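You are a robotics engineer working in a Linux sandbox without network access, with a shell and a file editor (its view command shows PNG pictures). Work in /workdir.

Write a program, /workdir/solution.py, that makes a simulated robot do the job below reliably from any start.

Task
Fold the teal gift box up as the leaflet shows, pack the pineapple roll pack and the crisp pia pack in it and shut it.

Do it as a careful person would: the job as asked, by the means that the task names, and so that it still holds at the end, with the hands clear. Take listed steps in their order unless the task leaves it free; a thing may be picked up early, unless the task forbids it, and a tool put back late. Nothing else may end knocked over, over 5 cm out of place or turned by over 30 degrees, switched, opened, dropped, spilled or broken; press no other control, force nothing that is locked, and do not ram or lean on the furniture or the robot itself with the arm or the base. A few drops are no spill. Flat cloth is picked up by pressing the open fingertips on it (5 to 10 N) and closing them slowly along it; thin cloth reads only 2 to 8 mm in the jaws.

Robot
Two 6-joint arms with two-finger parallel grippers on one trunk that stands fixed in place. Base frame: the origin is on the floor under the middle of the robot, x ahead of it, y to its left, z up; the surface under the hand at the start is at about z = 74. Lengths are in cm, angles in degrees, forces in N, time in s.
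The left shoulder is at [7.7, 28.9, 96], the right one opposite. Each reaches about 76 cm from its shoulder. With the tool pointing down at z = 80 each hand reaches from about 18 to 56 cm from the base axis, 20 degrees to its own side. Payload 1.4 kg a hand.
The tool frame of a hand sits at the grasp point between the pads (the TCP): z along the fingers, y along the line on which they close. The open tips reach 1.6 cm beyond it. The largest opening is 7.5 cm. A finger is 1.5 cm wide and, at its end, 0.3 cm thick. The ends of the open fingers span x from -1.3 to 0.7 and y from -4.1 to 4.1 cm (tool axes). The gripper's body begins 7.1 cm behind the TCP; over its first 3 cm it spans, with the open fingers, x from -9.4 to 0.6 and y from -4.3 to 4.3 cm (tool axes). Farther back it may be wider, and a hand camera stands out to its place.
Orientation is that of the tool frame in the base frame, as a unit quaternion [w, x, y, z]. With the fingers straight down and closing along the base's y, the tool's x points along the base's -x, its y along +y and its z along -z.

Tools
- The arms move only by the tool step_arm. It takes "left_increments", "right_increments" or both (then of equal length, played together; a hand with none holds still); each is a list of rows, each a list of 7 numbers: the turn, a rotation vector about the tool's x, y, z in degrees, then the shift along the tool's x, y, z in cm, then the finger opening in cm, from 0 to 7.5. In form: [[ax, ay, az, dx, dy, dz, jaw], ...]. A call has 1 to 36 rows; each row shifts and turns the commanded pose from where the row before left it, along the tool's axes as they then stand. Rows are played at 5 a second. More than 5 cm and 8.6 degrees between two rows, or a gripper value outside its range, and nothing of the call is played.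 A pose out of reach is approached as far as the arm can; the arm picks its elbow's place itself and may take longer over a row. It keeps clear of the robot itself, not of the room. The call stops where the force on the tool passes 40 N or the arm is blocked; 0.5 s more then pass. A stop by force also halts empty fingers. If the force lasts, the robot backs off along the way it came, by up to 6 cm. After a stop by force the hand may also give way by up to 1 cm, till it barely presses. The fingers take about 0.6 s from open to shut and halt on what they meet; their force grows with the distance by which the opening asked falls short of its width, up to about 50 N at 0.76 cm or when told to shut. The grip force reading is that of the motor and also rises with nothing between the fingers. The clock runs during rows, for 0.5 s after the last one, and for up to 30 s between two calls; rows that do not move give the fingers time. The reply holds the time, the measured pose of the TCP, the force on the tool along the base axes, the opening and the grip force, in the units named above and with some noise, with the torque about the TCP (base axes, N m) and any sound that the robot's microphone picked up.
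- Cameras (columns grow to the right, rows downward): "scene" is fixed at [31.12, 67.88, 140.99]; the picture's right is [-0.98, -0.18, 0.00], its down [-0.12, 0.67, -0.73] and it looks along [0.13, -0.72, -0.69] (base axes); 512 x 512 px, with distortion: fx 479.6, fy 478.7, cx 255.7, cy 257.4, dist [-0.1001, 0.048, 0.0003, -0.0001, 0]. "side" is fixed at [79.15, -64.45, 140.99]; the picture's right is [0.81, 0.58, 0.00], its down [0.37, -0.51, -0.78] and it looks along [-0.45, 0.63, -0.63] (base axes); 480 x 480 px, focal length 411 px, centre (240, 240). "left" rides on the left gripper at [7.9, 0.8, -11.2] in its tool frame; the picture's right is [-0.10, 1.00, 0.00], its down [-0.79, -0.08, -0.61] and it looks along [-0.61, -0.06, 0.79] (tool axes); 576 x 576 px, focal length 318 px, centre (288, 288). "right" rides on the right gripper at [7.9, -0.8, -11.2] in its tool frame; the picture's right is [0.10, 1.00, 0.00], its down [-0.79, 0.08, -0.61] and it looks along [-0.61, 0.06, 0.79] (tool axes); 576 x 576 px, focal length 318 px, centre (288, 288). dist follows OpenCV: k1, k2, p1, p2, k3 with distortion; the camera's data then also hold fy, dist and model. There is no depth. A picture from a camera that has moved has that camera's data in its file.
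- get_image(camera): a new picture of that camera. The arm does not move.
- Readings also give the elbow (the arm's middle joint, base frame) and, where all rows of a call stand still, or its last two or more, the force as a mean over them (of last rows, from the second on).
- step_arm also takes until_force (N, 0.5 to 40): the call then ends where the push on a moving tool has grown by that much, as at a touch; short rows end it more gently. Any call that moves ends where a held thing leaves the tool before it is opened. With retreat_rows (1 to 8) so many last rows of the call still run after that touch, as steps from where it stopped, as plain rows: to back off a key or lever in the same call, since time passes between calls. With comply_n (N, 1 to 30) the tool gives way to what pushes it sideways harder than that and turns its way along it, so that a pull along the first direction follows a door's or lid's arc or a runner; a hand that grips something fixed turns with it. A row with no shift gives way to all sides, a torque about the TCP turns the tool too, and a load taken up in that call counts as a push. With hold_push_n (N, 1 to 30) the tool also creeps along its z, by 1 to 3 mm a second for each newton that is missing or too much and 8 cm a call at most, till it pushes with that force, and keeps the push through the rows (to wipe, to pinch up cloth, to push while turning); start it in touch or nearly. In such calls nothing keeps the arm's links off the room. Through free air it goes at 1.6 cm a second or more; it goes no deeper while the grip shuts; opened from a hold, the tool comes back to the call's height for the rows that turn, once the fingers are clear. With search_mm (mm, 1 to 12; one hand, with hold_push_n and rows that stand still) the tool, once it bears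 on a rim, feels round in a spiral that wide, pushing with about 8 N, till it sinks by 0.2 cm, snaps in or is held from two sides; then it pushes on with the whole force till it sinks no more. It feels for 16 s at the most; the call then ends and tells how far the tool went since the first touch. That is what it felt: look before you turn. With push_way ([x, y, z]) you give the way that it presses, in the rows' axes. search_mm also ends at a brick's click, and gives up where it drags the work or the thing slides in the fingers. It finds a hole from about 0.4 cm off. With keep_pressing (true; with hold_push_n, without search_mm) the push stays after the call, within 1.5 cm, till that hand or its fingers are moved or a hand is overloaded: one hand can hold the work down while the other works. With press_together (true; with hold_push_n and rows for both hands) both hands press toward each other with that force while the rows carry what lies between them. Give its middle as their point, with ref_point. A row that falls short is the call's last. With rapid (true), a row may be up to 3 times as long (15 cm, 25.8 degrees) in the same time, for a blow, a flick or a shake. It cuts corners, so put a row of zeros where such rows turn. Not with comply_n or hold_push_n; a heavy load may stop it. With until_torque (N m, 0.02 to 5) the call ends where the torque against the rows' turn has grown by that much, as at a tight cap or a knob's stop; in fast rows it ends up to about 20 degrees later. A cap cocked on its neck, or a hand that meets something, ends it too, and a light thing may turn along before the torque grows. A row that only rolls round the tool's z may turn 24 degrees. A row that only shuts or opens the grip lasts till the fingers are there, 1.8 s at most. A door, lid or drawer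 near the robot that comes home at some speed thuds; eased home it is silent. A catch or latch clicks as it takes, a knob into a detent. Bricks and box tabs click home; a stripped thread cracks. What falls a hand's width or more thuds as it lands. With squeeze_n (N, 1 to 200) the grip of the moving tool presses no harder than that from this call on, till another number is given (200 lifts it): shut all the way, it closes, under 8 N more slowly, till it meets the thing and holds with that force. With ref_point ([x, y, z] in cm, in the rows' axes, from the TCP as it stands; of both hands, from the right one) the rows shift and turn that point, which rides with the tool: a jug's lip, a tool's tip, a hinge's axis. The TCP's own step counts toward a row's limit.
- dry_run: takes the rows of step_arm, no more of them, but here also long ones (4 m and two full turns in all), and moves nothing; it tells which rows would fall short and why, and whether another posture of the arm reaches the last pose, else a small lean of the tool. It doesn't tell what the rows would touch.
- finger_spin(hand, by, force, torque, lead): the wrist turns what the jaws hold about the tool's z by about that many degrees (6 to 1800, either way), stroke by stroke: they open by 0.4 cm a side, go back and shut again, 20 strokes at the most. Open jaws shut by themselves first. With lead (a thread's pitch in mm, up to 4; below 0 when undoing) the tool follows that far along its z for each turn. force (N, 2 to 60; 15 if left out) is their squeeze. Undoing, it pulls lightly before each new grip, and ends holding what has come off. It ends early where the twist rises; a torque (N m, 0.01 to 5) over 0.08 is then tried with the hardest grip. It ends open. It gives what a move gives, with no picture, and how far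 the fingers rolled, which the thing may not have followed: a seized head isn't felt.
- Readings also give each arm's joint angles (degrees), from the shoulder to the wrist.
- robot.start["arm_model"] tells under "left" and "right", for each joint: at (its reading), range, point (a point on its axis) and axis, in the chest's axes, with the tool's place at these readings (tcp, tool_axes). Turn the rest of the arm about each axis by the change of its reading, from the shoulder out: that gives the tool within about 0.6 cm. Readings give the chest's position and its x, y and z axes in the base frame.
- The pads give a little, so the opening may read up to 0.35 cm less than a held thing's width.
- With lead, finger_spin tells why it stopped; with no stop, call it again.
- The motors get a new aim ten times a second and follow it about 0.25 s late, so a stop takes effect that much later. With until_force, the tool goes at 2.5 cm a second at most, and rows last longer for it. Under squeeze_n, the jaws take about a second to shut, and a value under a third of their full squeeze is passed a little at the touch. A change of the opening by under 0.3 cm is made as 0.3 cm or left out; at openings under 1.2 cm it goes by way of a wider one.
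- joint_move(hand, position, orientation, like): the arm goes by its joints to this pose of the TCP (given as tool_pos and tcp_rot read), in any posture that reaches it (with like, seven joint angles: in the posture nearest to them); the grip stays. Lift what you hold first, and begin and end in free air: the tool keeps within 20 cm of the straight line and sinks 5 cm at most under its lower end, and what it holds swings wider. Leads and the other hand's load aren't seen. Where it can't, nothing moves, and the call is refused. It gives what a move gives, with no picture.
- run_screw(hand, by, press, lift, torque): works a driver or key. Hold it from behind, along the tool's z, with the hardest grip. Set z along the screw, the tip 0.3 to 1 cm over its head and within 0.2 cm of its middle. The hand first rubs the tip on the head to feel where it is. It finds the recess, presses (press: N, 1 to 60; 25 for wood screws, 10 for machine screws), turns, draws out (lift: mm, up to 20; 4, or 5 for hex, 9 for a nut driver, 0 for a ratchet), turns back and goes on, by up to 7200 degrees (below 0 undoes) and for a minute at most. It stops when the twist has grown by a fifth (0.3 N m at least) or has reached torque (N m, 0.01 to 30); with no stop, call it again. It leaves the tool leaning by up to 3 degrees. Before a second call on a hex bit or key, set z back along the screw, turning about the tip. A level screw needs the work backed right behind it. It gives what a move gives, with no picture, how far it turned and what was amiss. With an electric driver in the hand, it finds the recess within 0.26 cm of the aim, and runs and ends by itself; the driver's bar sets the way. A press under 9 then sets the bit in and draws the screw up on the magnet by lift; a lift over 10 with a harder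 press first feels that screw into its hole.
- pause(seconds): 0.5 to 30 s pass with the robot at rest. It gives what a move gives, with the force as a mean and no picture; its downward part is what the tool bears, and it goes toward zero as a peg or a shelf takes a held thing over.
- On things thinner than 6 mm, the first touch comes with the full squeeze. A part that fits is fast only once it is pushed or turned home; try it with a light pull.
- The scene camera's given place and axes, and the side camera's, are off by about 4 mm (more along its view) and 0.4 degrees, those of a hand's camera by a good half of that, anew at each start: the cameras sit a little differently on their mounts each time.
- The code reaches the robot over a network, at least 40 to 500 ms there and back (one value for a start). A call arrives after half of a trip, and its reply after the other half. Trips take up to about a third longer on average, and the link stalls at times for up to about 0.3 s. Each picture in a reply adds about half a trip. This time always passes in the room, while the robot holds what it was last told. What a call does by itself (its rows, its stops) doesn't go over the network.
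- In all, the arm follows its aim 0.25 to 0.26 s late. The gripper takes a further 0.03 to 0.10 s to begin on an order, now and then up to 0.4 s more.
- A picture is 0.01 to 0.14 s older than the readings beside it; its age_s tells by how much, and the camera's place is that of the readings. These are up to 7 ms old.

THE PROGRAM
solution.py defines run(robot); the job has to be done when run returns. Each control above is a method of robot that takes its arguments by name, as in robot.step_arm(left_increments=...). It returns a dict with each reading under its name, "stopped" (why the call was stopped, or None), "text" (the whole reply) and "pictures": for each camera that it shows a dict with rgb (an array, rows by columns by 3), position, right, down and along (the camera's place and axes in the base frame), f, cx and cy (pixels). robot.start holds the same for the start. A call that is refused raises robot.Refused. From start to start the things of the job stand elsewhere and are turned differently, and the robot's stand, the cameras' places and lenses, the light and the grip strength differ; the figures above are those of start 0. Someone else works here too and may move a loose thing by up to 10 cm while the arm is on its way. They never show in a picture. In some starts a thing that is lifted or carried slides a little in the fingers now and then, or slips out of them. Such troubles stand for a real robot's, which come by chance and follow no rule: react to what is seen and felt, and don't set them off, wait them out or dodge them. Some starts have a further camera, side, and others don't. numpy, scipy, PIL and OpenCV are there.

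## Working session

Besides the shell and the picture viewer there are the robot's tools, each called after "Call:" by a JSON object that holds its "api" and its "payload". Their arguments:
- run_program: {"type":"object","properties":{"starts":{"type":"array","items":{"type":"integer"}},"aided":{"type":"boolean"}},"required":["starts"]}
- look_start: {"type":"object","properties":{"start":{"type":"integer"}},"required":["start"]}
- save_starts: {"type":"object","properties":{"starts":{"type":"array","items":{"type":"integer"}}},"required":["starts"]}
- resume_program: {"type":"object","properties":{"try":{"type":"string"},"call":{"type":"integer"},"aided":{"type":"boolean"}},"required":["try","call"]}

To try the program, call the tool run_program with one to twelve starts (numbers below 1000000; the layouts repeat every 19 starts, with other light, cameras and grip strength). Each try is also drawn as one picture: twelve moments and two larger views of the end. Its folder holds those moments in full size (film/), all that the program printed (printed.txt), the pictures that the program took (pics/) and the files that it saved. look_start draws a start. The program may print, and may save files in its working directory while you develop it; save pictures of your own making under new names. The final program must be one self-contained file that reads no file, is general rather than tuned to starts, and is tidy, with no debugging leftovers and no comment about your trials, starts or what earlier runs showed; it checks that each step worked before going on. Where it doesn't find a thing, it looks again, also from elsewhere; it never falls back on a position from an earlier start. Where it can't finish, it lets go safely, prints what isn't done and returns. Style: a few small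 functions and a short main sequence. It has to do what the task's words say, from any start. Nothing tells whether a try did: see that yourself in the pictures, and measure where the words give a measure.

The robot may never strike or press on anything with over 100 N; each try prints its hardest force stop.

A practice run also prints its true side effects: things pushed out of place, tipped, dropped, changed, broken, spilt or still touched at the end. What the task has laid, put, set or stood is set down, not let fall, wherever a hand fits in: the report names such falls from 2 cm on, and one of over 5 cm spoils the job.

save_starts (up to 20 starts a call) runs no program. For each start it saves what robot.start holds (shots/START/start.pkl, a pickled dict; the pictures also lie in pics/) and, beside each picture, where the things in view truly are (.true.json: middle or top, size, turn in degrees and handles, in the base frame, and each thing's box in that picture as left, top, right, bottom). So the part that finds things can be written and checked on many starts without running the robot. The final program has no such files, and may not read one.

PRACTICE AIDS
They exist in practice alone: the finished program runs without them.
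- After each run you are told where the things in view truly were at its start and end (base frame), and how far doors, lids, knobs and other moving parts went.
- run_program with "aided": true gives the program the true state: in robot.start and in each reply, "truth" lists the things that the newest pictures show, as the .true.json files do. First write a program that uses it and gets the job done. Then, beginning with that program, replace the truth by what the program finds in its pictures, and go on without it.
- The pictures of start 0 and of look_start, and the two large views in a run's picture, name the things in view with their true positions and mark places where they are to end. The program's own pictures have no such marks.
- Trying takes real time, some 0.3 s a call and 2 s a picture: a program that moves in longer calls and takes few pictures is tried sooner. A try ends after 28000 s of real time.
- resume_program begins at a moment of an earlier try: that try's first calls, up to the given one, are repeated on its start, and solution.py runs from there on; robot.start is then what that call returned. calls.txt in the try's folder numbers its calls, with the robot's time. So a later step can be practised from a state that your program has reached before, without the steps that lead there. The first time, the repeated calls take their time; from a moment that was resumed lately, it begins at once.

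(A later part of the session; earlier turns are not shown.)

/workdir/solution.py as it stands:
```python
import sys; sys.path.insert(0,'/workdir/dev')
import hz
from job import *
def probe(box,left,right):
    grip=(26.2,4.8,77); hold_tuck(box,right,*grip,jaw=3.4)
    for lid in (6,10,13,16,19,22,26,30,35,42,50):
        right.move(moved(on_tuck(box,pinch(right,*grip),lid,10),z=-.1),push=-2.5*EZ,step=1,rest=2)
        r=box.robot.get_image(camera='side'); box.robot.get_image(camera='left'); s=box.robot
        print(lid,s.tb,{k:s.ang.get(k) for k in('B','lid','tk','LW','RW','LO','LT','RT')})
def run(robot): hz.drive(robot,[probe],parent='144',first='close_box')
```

Call:
{"api": "resume_program", "payload": {"try": "144_start113", "call": 600, "aided": true}}

```text
start 113: the program ran to its end; ended at 931 s after 42 calls; force stops 0; side effects: gift mailer flap is still touched; picture: runs/145_start113/film.png
truly, at the start (base frame, cm): teal gift box middle [28.0, 8.9, 74.1], turned -68.0 degrees; pineapple roll pack middle [30.9, 32.3, 74.9], turned 137.0 degrees; teal gift box inside top [28.4, 9.1, 74.3], turned -68.0 degrees; crisp pia pack middle [21.3, -30.7, 74.9], turned 106.0 degrees; teal gift box left back ear middle [32.1, 22.1, 74.1], turned to 0.0 degrees (shut 90.0, open 0.0); teal gift box back wall middle [36.3, 12.4, 74.1], turned to -0.0 degrees (shut 90.0, open 0.0); teal gift box left lid wing middle [40.9, 24.5, 74.1], turned to 0.0 degrees (shut 90.0, open 0.0); teal gift box left outer wall middle [23.6, 19.5, 74.1], turned to -0.0 degrees (shut 90.0, open 0.0); teal gift box lid middle [44.4, 15.7, 74.1], turned to -0.0 degrees (shut 90.0, open 0.0); teal gift box right front ear middle [23.9, -4.2, 74.1], turned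 to -0.0 degrees (shut 90.0, open 0.0); teal gift box left wall top middle [22.4, 22.6, 74.1], turned to 0.0 degrees (shut 90.0, open 0.0); teal gift box right wall top middle [33.6, -4.7, 74.1], turned to 0.0 degrees (shut 90.0, open 0.0); teal gift box right outer wall middle [32.4, -1.6, 74.1], turned to -0.0 degrees (shut 90.0, open 0.0); teal gift box right inner wall middle [34.9, -7.8, 74.1], turned to 0.0 degrees (shut 90.0, open 0.0); teal gift box left inner wall middle [21.1, 25.7, 74.1], turned to 0.0 degrees (shut 90.0, open 0.0); teal gift box front wall middle [19.8, 5.5, 74.1], turned to 0.0 degrees (shut 90.0, open 0.0)
truly, at the end (base frame, cm): teal gift box middle [43.1, 0.5, 74.2], turned -89.0 degrees; pineapple roll pack middle [43.6, 0.7, 75.2], turned -179.0 degrees; crisp pia pack middle [43.7, 0.3, 77.0], turned -178.0 degrees; teal gift box tuck flap middle [37.5, 0.4, 88.6], turned to 3.9 degrees (shut 90.0, open 0.0); teal gift box right lid wing middle [43.0, -6.5, 82.0], turned to 94.2 degrees (shut 90.0, open 0.0); teal gift box right wall top middle [43.3, -7.5, 80.3], turned to 82.3 degrees (shut 90.0, open 0.0); teal gift box lid middle [44.3, 0.6, 83.7], turned to 51.9 degrees (shut 90.0, open 0.0); teal gift box front wall middle [37.2, 0.4, 77.2], turned to 89.5 degrees (shut 90.0, open 0.0); teal gift box right inner wall middle [43.3, -7.1, 77.4], turned to 97.0 degrees (shut 90.0, open 0.0); teal gift box right outer wall middle [43.3, -7.8, 77.2], turned to 89.6 degrees (shut 90.0, open 0.0); teal gift box left lid wing middle [42.7, 7.6, 82.0], turned to 93.2 degrees (shut 90.0, open 0.0); teal gift box left wall top middle [42.9, 8.5, 80.3], turned to 82.1 degrees (shut 90.0, open 0.0); teal gift box left outer wall middle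 [42.9, 8.9, 77.2], turned to 89.6 degrees (shut 90.0, open 0.0); gift box leaflet middle [70.3, 0.6, 87.3], turned -92.0 degrees
truly, parts that move: teal gift box left back ear turns from 90 (shut) to 0 (open) degrees: 0 at the start, -24.8 to 158.8 on the way, 89.5 at the end; teal gift box back wall turns from 90 (shut) to 0 (open) degrees: -0 at the start, -0 to 146.6 on the way, 91.3 at the end; teal gift box left lid wing turns from 90 (shut) to 0 (open) degrees: 0 at the start, 0 to 172 on the way, 93.2 at the end; teal gift box left outer wall turns from 90 (shut) to 0 (open) degrees: -0 at the start, -0.1 to 90.4 on the way, 89.6 at the end; teal gift box lid turns from 90 (shut) to 0 (open) degrees: -0 at the start, -2.8 to 51.9 on the way, 51.9 at the end; teal gift box right front ear turns from 90 (shut) to 0 (open) degrees: -0 at the start, -26.8 to 157.9 on the way, 89.5 at the end; teal gift box left wall top turns from 90 (shut) to 0 (open) degrees: 0 at the start, 0 to 98.7 on the way, 82.1 at the end; teal gift box right wall top turns from 90 (shut) to 0 (open) degrees: 0 at the start, 0 to 99 on the way, 82.3 at the end
6 [42.9  0.4  2.   0. ] {'B': 90.0, 'lid': 6.6, 'tk': 7.2, 'LW': 93.2, 'RW': 94.2, 'LO': 89.6, 'LT': 82.1, 'RT': 82.3}
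10 [42.9  0.4  2.   0. ] {'B': 90.3, 'lid': 9.6, 'tk': 7.8, 'LW': 93.2, 'RW': 94.2, 'LO': 89.6, 'LT': 82.1, 'RT': 82.3}
13 [42.9  0.4  2.   0. ] {'B': 90.7, 'lid': 12.0, 'tk': 8.4, 'LW': 93.2, 'RW': 94.2, 'LO': 89.6, 'LT': 82.1, 'RT': 82.3}
16 [42.9  0.4  2.   0. ] {'B': 91.1, 'lid': 14.4, 'tk': 9.0, 'LW': 93.2, 'RW': 94.2, 'LO': 89.6, 'LT': 82.1, 'RT': 82.3}
19 [42.9  0.4  2.   0. ] {'B': 91.3, 'lid': 17.1, 'tk': 9.2, 'LW': 93.2, 'RW': 94.2, 'LO': 89.6, 'LT': 82.1, 'RT': 82.3}
22 [42.9  0.4  2.   0. ] {'B': 91.3, 'lid': 19.8, 'tk': 9.3, 'LW': 93.2, 'RW': 94.2, 'LO': 89.6, 'LT': 82.1, 'RT': 82.3}
26 [42.9  0.4  2.   0. ] {'B': 91.3, 'lid': 24.2, 'tk': 8.9, 'LW': 93.2, 'RW': 94.2, 'LO': 89.6, 'LT': 82.1, 'RT': 82.3}
30 [42.9  0.4  2.   0. ] {'B': 91.3, 'lid': 28.7, 'tk': 8.1, 'LW': 93.2, 'RW': 94.2, 'LO': 89.6, 'LT': 82.1, 'RT': 82.3}
35 [43.   0.5  1.   0. ] {'B': 91.3, 'lid': 34.8, 'tk': 7.0, 'LW': 93.2, 'RW': 94.2, 'LO': 89.6, 'LT': 82.1, 'RT': 82.3}
42 [43.1  0.5  2.   0. ] {'B': 91.3, 'lid': 43.3, 'tk': 5.2, 'LW': 93.2, 'RW': 94.2, 'LO': 89.6, 'LT': 82.1, 'RT': 82.3}
50 [43.1  0.5  1.   0. ] {'B': 91.3, 'lid': 51.9, 'tk': 3.9, 'LW': 93.2, 'RW': 94.2, 'LO': 89.6, 'LT': 82.1, 'RT': 82.3}
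```

```bash
cd /workdir; ls; ls dev; wc -l dev/*.py; sed -n 520,720p dev/job.py
```

```text
dev
pics
runs
shots
solution.py
start0
__pycache__
base0.py
build.py
cal0.pkl
core.py
core_087.py
earway.py
ed.py
exp.py
fake.py
fk.py
geo.py
h.py
harness
hz.py
job.py
job_088.py
job_105.py
job_120.py
job_123.py
job_126.py
job_134.py
job_135.py
job_143.py
k1.py
k2.py
k3.py
k4.py
k5.py
k6.py
kin.py
kin0.py
kj.py
kload.py
latch.py
lc
ld
lg
ll
merged_108.py
merged_126.py
merged_142.py
merged_143.py
model.py
mot.py
ovl.py
pics.py
py
rect.py
replay.py
see.py
sh.py
show.py
sight.py
sight_134.py
steps.py
steps_085.py
strip.py
stub.py
t1.py
t2.py
t3.py
t4.py
t5.py
t6.py
t7.py
t8.py
vis0.py
    20 dev/base0.py
    23 dev/build.py
   278 dev/core.py
   227 dev/core_087.py
    16 dev/earway.py
    11 dev/ed.py
    92 dev/exp.py
    48 dev/fake.py
    62 dev/fk.py
    76 dev/geo.py
    59 dev/h.py
    83 dev/hz.py
   717 dev/job.py
   151 dev/job_088.py
   635 dev/job_105.py
   671 dev/job_120.py
   697 dev/job_123.py
   699 dev/job_126.py
   707 dev/job_134.py
   712 dev/job_135.py
   717 dev/job_143.py
    33 dev/k1.py
    27 dev/k2.py
    13 dev/k3.py
    38 dev/k4.py
    30 dev/k5.py
    17 dev/k6.py
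    17 dev/kin.py
    29 dev/kin0.py
     8 dev/kj.py
     6 dev/kload.py
     9 dev/latch.py
  1343 dev/merged_108.py
  1399 dev/merged_126.py
  1424 dev/merged_142.py
  1424 dev/merged_143.py
    41 dev/model.py
    78 dev/mot.py
    12 dev/ovl.py
     4 dev/pics.py
    25 dev/rect.py
    20 dev/replay.py
     7 dev/see.py
     9 dev/sh.py
    17 dev/show.py
   375 dev/sight.py
   368 dev/sight_134.py
   208 dev/steps.py
   208 dev/steps_085.py
    14 dev/strip.py
     3 dev/stub.py
    19 dev/t1.py
    11 dev/t2.py
    11 dev/t3.py
    31 dev/t4.py
    29 dev/t5.py
    13 dev/t6.py
    12 dev/t7.py
    29 dev/t8.py
    61 dev/vis0.py
 14123 total
    if not box.holds(hand.goal):
        hand.move(moved(hand.goal, z=1.5), at(-2, 20, 1.5), step=2.5, rest=2)
        box.photograph([hand.side])
        seen_grasp()
        hand.move(at(-2, 18, 3), at(-2, 16, 8.5), at(-2, 4, 8.5), step=2.5, rest=0)
    hand.move(at(-.6, 0, 7.6), step=2.5)
    hand.settle(.2, 2)
    box.look()
    grasp = blend(grasp, seen_grasp(), .6)
    hand.move(at(.1, 0, 7.2), at(.1, 0, level + 1.3), step=1)
    hand.move(at(.8, 0, level + .3), at(.8, 0, level - .1), step=.4, push=[EX, EX - EZ])
    hand.settle(.4, 1)
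    hand.grip(6.4)
    hand.move(at(.4, 0, 7), at(-3, 0, 11), at(-3, 16, 13))
    withdraw(hand)
    box.look()


def fill(box, left, right):
    def packed():
        pack = fit_pack(box.views, colour, moved(box.pose, z=level), least=.3)
        return pack is not None and gap(pack, moved(box.pose, z=level))[0] < 2.6

    carry(box, left, 40.4)
    box.filled = True
    for colour, level in zip(PACKS, (CARD, CARD + 1.8)):
        insist(box, f'put the {PACKS[colour]} in', packed, lambda box, *hands: put_pack(box, colour, level), left, right)


def on_tuck(box, grip, lid, tuck):
    """The pose of a grip on the tuck flap. The hand follows the flap's turn only as far as the wrist allows."""
    def at(lid, tuck):
        return box.pose @ panel_pose('tuck', {'back': 89.6, 'lid': lid, 'tuck': tuck}) @ grip

    return hand_at(apply(at(lid, tuck), TIP), at(0, min(lid + tuck, 105))[:3, :3])


def hold_tuck(box, hand, x, y, slant, jaw):
    """Pinch the top of the lid and press the box to the table with it."""
    def at(aside, slant):
        return on_tuck(box, pinch(hand, x, y + aside, slant), box['lid'], box['tuck'])

    hand.move(moved(at(13, 50), x=-4), at(6, min(slant, 70)), jaw=jaw, squeeze=200, rest=3)
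    hand.settle(.4, 1)
    hand.move(at(0, slant), step=1.5)
    hand.settle(.3, 1)
    clamp(hand, 'tuck flap', 50)
    hand.move(moved(hand.goal, z=-.1), push=-4 * EZ, rest=3)
    box.look()


def sweep_wing(box, hand, helper):
    """Push a wing in and hold it far over, so that it stays in."""
    def at(x, y, heading, lean):
        return box.pose @ sided(hand, (x, y, 11.8), heading, 57, lean)

    hold_tuck(box, helper, 25.4, 4.3, 50, jaw=5)
    way = [at(*stop) for stop in WING_WAY]
    forces = [crease(10.7, angle) / 4 * turn(EZ, hand.sign * angle) @ -EX for angle in (0, 10, 35, 60, 90, 120, 138, 155)]
    hand.move(at(3, 17, -90, 0), at(8.6, 15.5, -90, 0), way[0], jaw=0, squeeze=200)
    hand.settle(.3, 1)
    hand.move(*way[:5], push=forces[:5], step=1)
    hand.settle(.3, 1)
    hand.move(*way[5:], push=forces[5:], step=1)
    hand.settle(.2, 2)
    box.robot.pause(seconds=15)
    hand.move(*way[6:3:-1], at(-.5, 8, -70, 5), at(-1, 15, -80, 0), step=1)
    withdraw(hand)
    let_slip(box, helper)
    box.look({hand.side + ' wing': 92})
    box.measure(hand.side + ' wing')


def fold_wings(box, left, right):
    for hand, helper in (right, left), (left, right):
        insist(box, f'fold the {hand.side} wing in', lambda: box[hand.side + ' wing'] > 83, sweep_wing, hand, helper, tries=3)


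def bend_tuck(box, hand, lid):
    """Hold the lid at an angle by its tuck flap, and turn the flap until it points below level."""
    way, grip = np.linspace((box['lid'], box['tuck']), (lid, 105 - lid), 11), (26.2, 4.8, 77)
    hold_tuck(box, hand, *grip, jaw=3.4)
    hand.move(*[moved(on_tuck(box, pinch(hand, *grip), *stop), z=-.1) for stop in way[1:]], push=-2.5 * EZ, step=2, rest=3)
    hand.settle(.3, 1)
    box.robot.pause(seconds=5)


def lid_point(panel, x, lid, tuck=0, off=.1):
    return apply(panel_pose(panel, {'back': 89.6, 'lid': lid, 'tuck': tuck}), (x, 2, -off))


def tucked(box):
    return box['lid'] > 63 and box['tuck'] > 74


def back_up(box, hand):
    """Set the fingertips against the back of the box, so that it cannot slide away."""
    def way(heading):
        return [box.pose @ sided(hand, point, heading, 48, -16) for point in ((6, 17, 9), (8.2, 11, 7), (8.2, 1.2, 3.3), (6.3, 1.2, 3.3))]

    *approach, touch = way(easiest(hand, (-87, -81, -75), way))
    hand.move(*approach, jaw=0, squeeze=200)
    hand.move(touch, step=.5)
    hand.settle(.5, 1)
    box.look()


def astride(box, lid, tuck, jaw=4.4, off=.1):
    """The pose with one fingertip on the tuck flap and the other behind the lid."""
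    point = lid_point('tuck', np.interp(tuck, (90, 112), (27.2, 26.9)), lid, tuck, off)
    return box.pose @ hand_at(point, attitude(-90, 52, np.interp(lid, (12, 69), (-8, 29))), -jaw / 2)


def catch_tuck(box, hand, helper):
    """Set a fingertip on the tuck flap. If that still points upward, the helper bends it for the finger. Gives both angles."""
    box.measure('tuck')
    lid, tuck = box['lid'], box['tuck']
    upward = lid + tuck < 88
    if upward:
        lid, tuck = 1 + lid / 3, 103 - lid / 3
        bend_tuck(box, helper, lid)
    hand.move(moved(astride(box, lid, tuck, 5.8, 2), -3, 13, 2), astride(box, lid, tuck, 5.8, 1.2), jaw=5.8, squeeze=200, step=2)
    hand.settle(.25, 2)
    if upward:
        hand.move(astride(box, lid, tuck, 5.8, -.1), step=.4, push=(.8, 0, -3), rest=3)
        helper.move(moved(helper.goal, z=.5), jaw=1.6, rest=3)
        helper.move(helper.goal @ frame(origin=-5 * EZ), step=.7)
        withdraw(helper)
        return lid, tuck
    hand.move(astride(box, lid, tuck, 5.8), astride(box, lid + 8, tuck + 5, 5.8), step=.4, push=-EZ, rest=3)
    return lid + 8, tuck + 5


def guide_tuck(box, hand, helper):
    """Lower the lid between two fingertips: one on the lid, and one that holds the tuck flap in behind the front wall."""
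    lid, tuck = catch_tuck(box, hand, helper)
    stages = [(lid + 10, 117)] + [stage for stage in ((35, 117), (54, 117), (69, 114)) if stage[0] > lid + 10]
    for number, stage in enumerate(stages):
        if stage[0] > 42 and helper.jaw:
            back_up(box, helper)
        way, jaws = np.linspace((lid, tuck), stage, 4)[1:], [hand.jaw, min(hand.jaw, 5), 4.4]
        lid, tuck = stage
        hand.move(*[astride(box, *stop, jaw) for stop, jaw in zip(way, jaws)], jaw=jaws,
                  push=[-3 * turn(EY, -.7 * angle) @ EZ for angle in way[:, 0]], step=.4, rest=3)
        hand.settle(.35, 2)
        if number == 0:
            box.robot.pause(seconds=15)
        box.look({'lid': lid, 'tuck': tuck})
        sprung = box.best_cover(tuck=range(40, 76, 5))[0] > box.best_cover(tuck=range(95, 131, 5))[0] + 1
        if sprung or box['tuck'] < 80 or abs(box['lid'] - lid) > 22:
            raise Trouble('the tuck flap has slipped from the finger')


def shut_lid(box, hand, helper):
    """Lead the tuck flap in and press the lid home."""
    def at(lid, lean=-10, jaw=6., off=.1):
        return box.pose @ hand_at(lid_point('lid', 19.3, lid, off=off), attitude(-90, 52, lean), jaw / 2)

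    box.look()
    box.look(box.best_cover(lid=range(0, 97, 6), tuck=range(0, 109, 12))[1])
    if tucked(box):
        hand.move(*[at(min(box['lid'], 90), -20, off=off) for off in (6, 1)], jaw=6, squeeze=200)
    else:
        guide_tuck(box, hand, helper)
        hand.move(at(73, 20, 4.4), at(78, 7, 5.2), jaw=[4.4, 5.2], push=-3 * EZ, step=.3, swing=3, rest=3)
        box.look({'lid': 77, 'tuck': 95})
    if tucked(box):
        hand.move(at(np.clip(box['lid'], 84, 90), -5), at(91), jaw=6, push=[-5 * EZ, -8 * EZ], step=.4, swing=3)
        hand.settle(.2, 1)
        box.robot.pause(seconds=20)
    hand.move(moved(hand.goal, z=2), moved(hand.goal, z=7), step=1)
    helper.move(moved(helper.goal, x=2), moved(helper.goal, 2, 14 * helper.sign, 5))
    withdraw(hand, helper)
    box.look({'lid': 88, 'tuck': 90} if tucked(box) else {'lid': 50, 'tuck': 62})


def close_box(box, left, right):
    insist(box, 'shut the lid', lambda: box['lid'] > 86, shut_lid, left, right, tries=3)


STEPS = [(survey, 'find the blank'), (park_packs, 'lay the packs aside'), (set_up, 'slide the blank into place'),
         (lift_flaps, 'lift the flaps'), (raise_walls, 'stand the front and back walls up'), (fold_ears, 'fold the ears in'),
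         (fold_sides, 'roll the sides over'), (fill, 'put the packs in'), (fold_wings, 'fold the wings in'), (close_box, 'shut the box')]


def run(robot):
    left = Hand(robot, 'left')
    hands = left, left.other
    box = Box(robot, hands)
    for number, (step, _) in enumerate(STEPS):
        try:
            step(box, *hands)
        except (Trouble, robot.Refused) as trouble:
            for hand in hands:
                back_off(hand)
            print(f'Stopped: {trouble}. Not done:', ', '.join(task for _, task in STEPS[number:]))
            return
    print('The box is folded, packed and shut.')
```

```bash
cd /workdir; cat dev/core.py; cat dev/hz.py; cat dev/harness
```

```text
import re
from contextlib import suppress

import cv2
import numpy as np
from scipy.optimize import lsq_linear
from scipy.spatial.transform import Rotation

TABLE = 74.0
JOINTS = [0, 1, 3, 4, 5, 6]
STICTION = np.array([.42, .95, .88, .9, .7, .75])
SAG = np.array([0, -.15, -.17, 0, 0, 0])
STIFFNESS = np.array([75, 75, 75, 11, 10, 10.])
DOWN = np.diag([-1., 1, -1])
TIP = np.array([.6, 0, 1.3])
BULK = np.array([(7.9, 0, -11.2, 19.4), (0, 0, 0, 20.8)]  # points of the hand, each with the least x that clears the trunk
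                + [(x, y, z, least) for x, z, least in ((0, 1, 17), (0, -7, 18.9), (-9.4, -8, 18.9)) for y in (-4.2, 4.2)])
OPEN = 7.5
EX, EY, EZ = np.eye(3)


class Trouble(Exception):
    """A step cannot be carried on."""


def turn(axis, degrees):
    return cv2.Rodrigues(np.radians(degrees) * np.asarray(axis, float))[0]


def turn_vector(rotation):
    return np.degrees(Rotation.from_matrix(rotation).as_rotvec())


def frame(rotation=np.eye(3), origin=(0, 0, 0)):
    pose = np.eye(4)
    pose[:3, :3], pose[:3, 3] = rotation, origin
    return pose


def moved(pose, x=0., y=0., z=0.):
    return frame(origin=(x, y, z)) @ pose


def apply(pose, points):
    return np.asarray(points, float) @ pose[:3, :3].T + pose[:3, 3]


def gap(a, b):
    """Distance and angle between two poses."""
    cosine = (np.trace(a[:3, :3].T @ b[:3, :3]) - 1) / 2
    return np.linalg.norm(a[:3, 3] - b[:3, 3]), np.degrees(np.arccos(np.clip(cosine, -1, 1)))


def blend(a, b, share):
    twist = turn_vector(a[:3, :3].T @ b[:3, :3])
    return frame(a[:3, :3] @ turn(twist, share), a[:3, 3] + share * (b[:3, 3] - a[:3, 3]))


def attitude(heading, pitch=25, lean=0):
    """Fingers down, tilted to point along the heading by pitch and to its left by lean."""
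    return turn(EZ, heading) @ turn(EX, lean) @ turn(EY, -pitch) @ DOWN


def hand_at(point, rotation, aside=0.):
    """The tool pose that puts the fingertip, or a point aside of it, at a point."""
    return frame(rotation, np.asarray(point, float) - rotation @ (TIP + aside * EY))


class Arm:
    """Kinematics of one arm, its calibration and what it was last told."""

    def __init__(self, start, side):
        chest, model = np.array(start['chest position']), start['arm_model'][side]
        self.side, self.sign = side, 1 if side == 'left' else -1
        self.zero = np.array(model['at'])[JOINTS]
        self.low, self.high = (np.array(model['range'])[JOINTS] + [3, -3]).T
        self.low[2] = 22
        self.pivots = np.array(model['point'])[JOINTS] + chest
        axes = np.array(model['axis'])[JOINTS]
        self.axes = axes / np.linalg.norm(axes, axis=1)[:, None]
        self.home = frame(Rotation.from_matrix(np.array(model['tool_axes']).T).as_matrix(), model['tcp'] + chest)
        self.error, self.levelled = np.zeros(9), 0.
        self.jaw = OPEN
        self.read(start)
        self.sent = self.reading
        self.rebase()

    def chain(self, joints):
        link, axes, pivots = np.eye(4), [], []
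        for axis, pivot, angle in zip(self.axes, self.pivots, joints - self.zero):
            axes.append(link[:3, :3] @ axis)
            pivots.append(apply(link, pivot))
            rotation = turn(axis, angle)
            link = link @ frame(rotation, pivot - rotation @ pivot)
        return link @ self.home, np.array(axes), np.array(pivots)

    def invert(self, pose, joints, offset=0):
        limits = np.array([self.low, self.high]) + offset
        joints = np.clip(joints, *limits)
        for stride in 30 * .8 ** np.arange(25):
            now, axes, pivots = self.chain(joints)
            miss = np.r_[pose[:3, 3] - now[:3, 3], 7 * np.radians(turn_vector(pose[:3, :3] @ now[:3, :3].T))]
            if np.linalg.norm(miss) < .005:
                break
            slope = np.r_[np.cross(axes, now[:3, 3] - pivots).T, 7 * axes.T]
            joints = joints + lsq_linear(np.radians(slope), miss, np.clip(limits - joints, -stride, stride), 'bvls').x
        return joints, np.linalg.norm(miss)

    def droop(self, joints):
        """How far the hand's weight bends the wrist beyond its reading."""
        pose, axes, pivots = self.chain(joints)
        return .09 * np.cross(apply(pose, (-2, 0, -14)) - pivots[3], -EZ) @ axes[3] * np.eye(6)[3]

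    def true_pose(self, joints=None, error=None):
        joints = self.joints if joints is None else joints
        error = self.error if error is None else error
        return frame(origin=error[6:]) @ self.chain(joints + error[:6] + self.droop(joints))[0]

    def solve(self, pose, near):
        """The joint readings at which the tool truly has this pose, and by how much they miss it."""
        offset = self.error[:6] + self.droop(near)
        joints, miss = self.invert(frame(origin=-self.error[6:]) @ pose, near + offset, offset)
        return joints - self.error[:6] - self.droop(joints - offset), miss

    def leeway(self, pose):
        """The degrees left to the nearest joint's stop at a pose; below zero where it is out of reach or too near the trunk."""
        joints, miss = self.solve(pose, self.solve(pose, self.zero)[0])
        return min(*joints - self.low, *self.high - joints, 4 * self.room(joints)) - 8 * miss

    def room(self, joints):
        """How far hand, camera and wrist stay clear of the trunk."""
        pose, _, pivots = self.chain(joints)
        x, y, z = apply(pose, BULK[:, :3]).T
        return min(*x - BULK[:, 3] + np.maximum(np.abs(y) - 46, 0) + 4.8 * (z > 88.5), pivots[3, 0] - 19.9)

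    def read(self, reply):
        w, x, y, z = reply[self.side + '_tcp_rot']
        self.reading = frame(Rotation.from_quat([x, y, z, w]).as_matrix(), reply[self.side + '_tool_pos'])
        self.joints = self.invert(self.reading, np.array(reply[self.side + '_joint angles'])[JOINTS])[0]
        self.width = reply[self.side + '_width']

    def rebase(self):
        """Carry on from where the arm stands."""
        self.aim, self.goal = self.joints, self.true_pose()
        self.drag, self.trim, self.push = np.zeros(6), np.zeros(6), np.zeros(3)

    def order(self):
        """The pose to command so that the soft joints come to their aim against friction and load."""
        pose, axes, pivots = self.chain(self.aim)
        torque = np.cross(axes, (apply(pose, TIP) - pivots) / 100) @ self.push
        joints = self.aim + self.drag + self.trim + SAG + np.degrees(torque / STIFFNESS)
        return moved(self.chain(joints)[0], x=max(-self.room(joints), 0))

    def orders(self, count=1):
        return count * [(self.order(), float(self.jaw))]

    def rows(self, pose, jaw):
        """Rows from the last commanded pose to this one."""
        start, self.sent = self.sent, pose
        distance, angle = gap(start, pose)
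        count = int(max(distance / 4.8, angle / 8.3)) + 1
        twist, shift = turn_vector(start[:3, :3].T @ pose[:3, :3]) / count, (pose[:3, 3] - start[:3, 3]) / count
        return [[*twist.tolist(), *(shift @ start[:3, :3] @ turn(twist, i)).tolist(), jaw] for i in range(count)]

    def links(self):
        """Points along the arm from the shoulder to the wrist."""
        pivots = self.chain(self.joints)[2]
        return np.vstack([np.linspace(pivots[i], pivots[i + 1], 7) for i in (1, 2)])

    def tip(self, aside=0.):
        return apply(self.true_pose(), TIP + aside * EY)

    def lag(self):
        return np.linalg.norm(self.tip() - apply(self.true_pose(self.aim), TIP))

    def level(self, height):
        """Correct the calibration by a touch: the fingertip stands at this height."""
        total = np.clip(self.levelled + height - self.tip()[2], -.35, .35)
        self.error[8] += total - self.levelled
        self.levelled = total
        self.goal = self.true_pose(self.aim)


class Hand(Arm):
    """An arm that moves."""

    def __init__(self, robot, side, other=None):
        super().__init__(robot.start, side)
        self.robot, self.clicks, self.astray = robot, 0, False
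        self.other = other or Hand(robot, 'right' if side == 'left' else 'left', self)

    def plan(self, *poses, jaw=None, push=(0, 0, 0), step=3., swing=7., rest=1):
        """Orders through the poses, with an opening and a force to exert: one for all poses or one for each."""
        pushes = np.broadcast_to(np.asarray(push, float), (len(poses), 3))
        jaws = np.broadcast_to(self.jaw if jaw is None else jaw, len(poses))
        way, aim, goal, force, opening = [], self.aim, self.goal, self.push, jaws[0]
        for pose, wanted, width in zip(poses, pushes, jaws):
            distance, angle = gap(goal, pose)
            travel = np.abs(self.solve(pose, aim)[0] - aim).max()
            count = int(max(distance / step, angle / swing, travel / step / 3.5, np.linalg.norm(wanted - force) / (4 if wanted.any() else 9))) + 1
            for share in np.arange(1, count + 1) / count:
                aim, miss = self.solve(blend(goal, pose, share), aim)
                if miss > 6:
                    raise Trouble(f'the {self.side} hand cannot reach {np.round(pose[:3, 3])}')
                way.append((aim, force + share * (wanted - force), opening + share * (width - opening)))
            goal, force, opening = pose, wanted, width
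        self.goal, orders = goal, []
        for aim, self.push, self.jaw in way:
            self.drag = np.clip(self.drag + 10 * (aim - self.aim), -STICTION, STICTION)
            self.aim, self.trim = aim, self.trim * .7
            orders += self.orders()
        return orders + self.orders(rest)

    def move(self, *poses, squeeze=None, **how):
        play({self: self.plan(*poses, **how)}, **({'squeeze_n': squeeze} if squeeze else {}))

    def settle(self, within=.15, tries=3, limit=2.):
        """Correct what friction and load have left of the way to the goal."""
        for _ in range(tries):
            if self.lag() < within:
                break
            if self.lag() > 5:
                raise Trouble(f'the {self.side} hand is caught')
            miss = self.aim - self.joints
            off = np.abs(miss) > [.08, .1, .1, .2, .2, .3]
            onward = miss * self.drag > .5 * np.abs(miss) * STICTION
            self.trim = np.clip(self.trim + off * miss * np.where(onward, 1, .4), -limit * 20 / STIFFNESS ** .6, limit * 20 / STIFFNESS ** .6)
            self.drag = np.where(off, np.sign(miss) * STICTION, self.drag)
            play({self: self.orders(2)})

    def grip(self, jaw, squeeze=200, rest=4):
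        self.jaw = jaw
        play({self: self.orders(rest)}, squeeze_n=squeeze)

    def realign(self):
        """A row that falls short shifts the pose from which the rows count. This sets it again, in free air."""
        self.sent = self.order()
        x, y, z, w = Rotation.from_matrix(self.sent[:3, :3]).as_quat()
        with suppress(self.robot.Refused):
            self.read(self.robot.joint_move(hand=self.side, position=self.sent[:3, 3].tolist(), orientation=[w, x, y, z],
                                            like=np.insert(self.aim, 2, 0).tolist()))
            self.astray = False


def play(plans, **options):
    """Play the orders of one hand or of both together."""
    robot, done, length = next(iter(plans)).robot, 0, max(map(len, plans.values()))
    while done < length:
        rows, owners, before = {hand: [] for hand in plans}, [], {hand: hand.sent for hand in plans}
        while done < length and len(owners) < 33:
            new = {hand: hand.rows(*orders[min(done, len(orders) - 1)]) for hand, orders in plans.items()}
            count = max(map(len, new.values()))
            for hand in plans:
                rows[hand] += new[hand] + (count - len(new[hand])) * [[0.] * 6 + new[hand][-1][6:]]
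            done += 1
            owners += count * [done]
        try:
            reply = robot.step_arm(**{hand.side + '_increments': rows[hand] for hand in plans}, **options)
        except robot.Refused as refusal:
            for hand in plans:
                hand.sent = before[hand]
            raise Trouble(str(refusal))
        lost = re.search(r'row (\d+).*held thing left', reply['stopped'] or '')
        short = re.search(r'short by ([\d.]+) cm and ([\d.]+) degrees', reply['text'])
        for hand in plans:
            hand.read(reply)
            hand.astray |= bool(short)
            if reply['stopped']:
                hand.sent = hand.reading
        hand.clicks = hand.other.clicks = hand.clicks + reply['text'].count('click')
        if reply['stopped'] and hand.other not in plans:
            hand.other.read(reply)
            hand.other.sent = hand.other.reading
            play({hand.other: hand.other.orders()})
        if lost:
            done = owners[int(lost[1]) - 1]
        elif reply['stopped'] or short and (float(short[1]) > .3 or float(short[2]) > 8):
            raise Trouble(reply['stopped'] or f'the arm fell {short[0]}')
"""dev harness: logs every call and look, saves states for resuming"""
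import sys,glob,pickle,os,traceback,time; sys.path.insert(0,'/workdir/dev')
import job
from job import *
np.set_printoptions(precision=2,suppress=True,linewidth=220)
SHORT={'front':'F','back':'B','left front ear':'LFe','right front ear':'RFe','left back ear':'LBe','right back ear':'RBe','left outer':'LO','left top':'LT','left inner':'LI','right outer':'RO','right top':'RT','right inner':'RI','lid':'lid','left wing':'LW','right wing':'RW','tuck':'tk'}
def short(n):
    n=n[14:].replace('wall top','top').replace(' wall','').replace('lid wing','wing').replace(' flap',''); return SHORT.get(n)
def caller():
    S=[f for f in traceback.extract_stack() if f.filename.endswith(('job.py','solution.py')) and f.name not in('run','insist','<lambda>','<dictcomp>','<genexpr>')]
    return '>'.join(f.name for f in S[-2:])+(f':{S[-1].lineno}' if S else '')
class Spy:
    def __init__(s,robot): s._r=robot; s.start=robot.start; s.Refused=robot.Refused; s.n=0; s.box=None; s.ang={}; s.shown={}; s.tb=None; s.packs={}; s.out=open('log.txt','a'); s.clock=0; s.take(robot.start)
    def take(s,r):
        for t in r.get('truth') or []:
            n=t['name']
            if n=='teal gift box': s.tb=np.array([*t['centre'][:2],(t['yaw']+270)%360-180,t['tilt']]); s.fresh=True
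            elif 'pack' in n: s.packs[n[:5]]=np.array([*t['centre'],t['yaw'],t['tilt']])
            elif short(n): s.ang[short(n)]=t['now']
    def log(s,*a): print(*a,file=s.out,flush=True)
    def __getattr__(s,n):
        f=getattr(s._r,n)
        def g(**k):
            s.n+=1
            try: r=f(**k)
            except s.Refused as e: s.log(f'! #{s.n} REFUSED {caller()} {str(e)[:300]}'); s.n-=1; raise
            s.take(r); s.clock=r.get('clock',s.clock)
            if n=='step_arm':
                o=[]
                for side,H in s.box.hands.items():
                    H.read(r)
                    if side+'_increments' in k: pickle.dump((s.n,side,caller(),H.aim,H.joints,H.drag,H.trim,H.push,np.array(k[side+'_increments'])),open('kin.pkl','ab'))
                    if side+'_increments' in k: o.append(f"{side[0].upper()} at {apply(np.linalg.inv(s.box.pose),H.tip()).round(1)} err {(H.tip()-apply(H.goal,TIP)).round(1)} w {H.width:.2f}/{r[side+'_gripper_force']:.1f} F {np.round(r[side+'_contact_force'])} gap {gap(H.sent,H.reading)[0]:.1f}")
                s.log(f'  {s.n} {s.clock} {caller()}',*o,*[l for l in r['text'].split('\n') if l.startswith('heard')])
                if r['stopped'] or 'short' in r['text']: s.log(f'! #{s.n} {caller()}',r['stopped'],[l[:300] for l in r['text'].split('\n') if 'short' in l])
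                if DEEP and any(d in caller() for d in DEEP): s.peek()
            return r
        return g
    def peek(s):
        s.ang={}; s.get_image(camera='side' if 'side' in s.box.cameras else 'scene'); s.log('      true',s.tb,' '.join(f'{k}={s.ang[k]:.0f}' for k in SHORT.values() if k in s.ang and abs(s.ang[k]-s.shown.get(k,0))>1)); s.shown.update({k:v for k,v in s.ang.items() if abs(v-s.shown.get(k,0))>1})
DEEP=()
def dump(box):
    keep=box.robot,box.views; box.views=[]
    for o in (box,*box.hands.values()): o.robot=None
    b=pickle.dumps(box); box.views=keep[1]
    for o in (box,*box.hands.values()): o.robot=keep[0]
    return b
_look=Box.look
def look(box,*a,**k):
    s=box.robot; s.ang={}; s.fresh=False; pickle.dump((dump(box),a,{n:(list(v) if n=='cameras' else v) for n,v in k.items()}),open(f'pre{s.n+1}.pkl','wb')); n=s.n+1; _look(box,*a,**k)
    ev=np.hstack([v.covered(box.rims(box.state)) for v in box.views]); F=box.folds; o=[]
    for name,sh in SHORT.items():
        t=s.ang.get(sh)
        if name in box.fixed and abs((t or F[name])-F[name])<4: continue
        if abs(F[name])>3.5 or abs(t or 0)>3.5: o.append(f"{sh}={F[name]:.0f}"+('?' if box.spread(name)>5 else '')+('' if t is None else f'/{t:.0f}' if abs(t-F[name])>2.5 else '.'))
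    s.log(f"#{n} {caller()} {box.state[:3].round(1)} d{(box.state[:3]-s.tb[:3]).round(1) if s.fresh else ''}"+(f' tilt {s.tb[3]}' if s.fresh and s.tb[3]>1 else '')+f" q{ev.sum()/(abs(ev).sum()+1e-9):.2f}",*o)
Box.look=look
def wrap(name):
    f=getattr(job,name)
    def g(views,colour,*a,**k):
        p=f(views,colour,*a,**k); s=SPY[0]
        s.log(f'#{s.n} {caller()} {name} {colour}',None if p is None else np.r_[p[:3,3],np.degrees(np.arctan2(p[1,0],p[0,0]))].round(1),'true',s.packs.get('pinea' if colour=='yellow' else 'crisp')); return p
    setattr(job,name,g)
wrap('find_pack'); wrap('fit_pack'); SPY=[None]
def drive(robot,steps=None,parent=None,first=None,deep=(),at=None):
    """parent: run number; resumes at the step named first"""
    global DEEP; DEEP=deep
    s=SPY[0]=Spy(robot); steps=steps or [f for f,_ in job.STEPS]; start=os.getcwd().split('_')[-1]
    if parent:
        d=f'/workdir/runs/{parent}_{start}/'
        s.n,b=(at-1,pickle.load(open(d+f'pre{at}.pkl','rb'))[0]) if at else pickle.load(open(d+f'at_{first}.pkl','rb')); box=pickle.loads(b)
        for o in (box,*box.hands.values()): o.robot=s
        L,R=box.hands.values(); L.other,R.other=R,L
        for H in L,R: H.__dict__.setdefault('levelled',0.); H.clicks=0; H.astray=False
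        box.__dict__.setdefault('fixed',set()); box.__dict__.setdefault('filled',False)
        names=[f.__name__ for f in steps]; steps=steps[names.index(first) if first in names else 0:]
    else: L=Hand(s,'left'); box=Box(s,[L,L.other])
    s.box=box
    for f in steps:
        pickle.dump((s.n,dump(box)),open(f'at_{f.__name__}.pkl','wb')); s.log(f'== {f.__name__} after call {s.n} t={s.clock}')
        try: f(box,*box.hands.values())
        except Trouble as e: print('STOP in',f.__name__,str(e)[:200]); s.log('== STOP',e); return
    pickle.dump((s.n,dump(box)),open('at_end.pkl','wb')); s.log(f'== end after call {s.n} t={s.clock}')
#!/bin/bash
# usage: dev/harness "args to hz.drive after robot"
cat > /workdir/solution.py <<EOT
import sys; sys.path.insert(0,'/workdir/dev')
import hz
from job import *
def run(robot): hz.drive(robot${1:+,$1})
EOT
cat /workdir/solution.py
```

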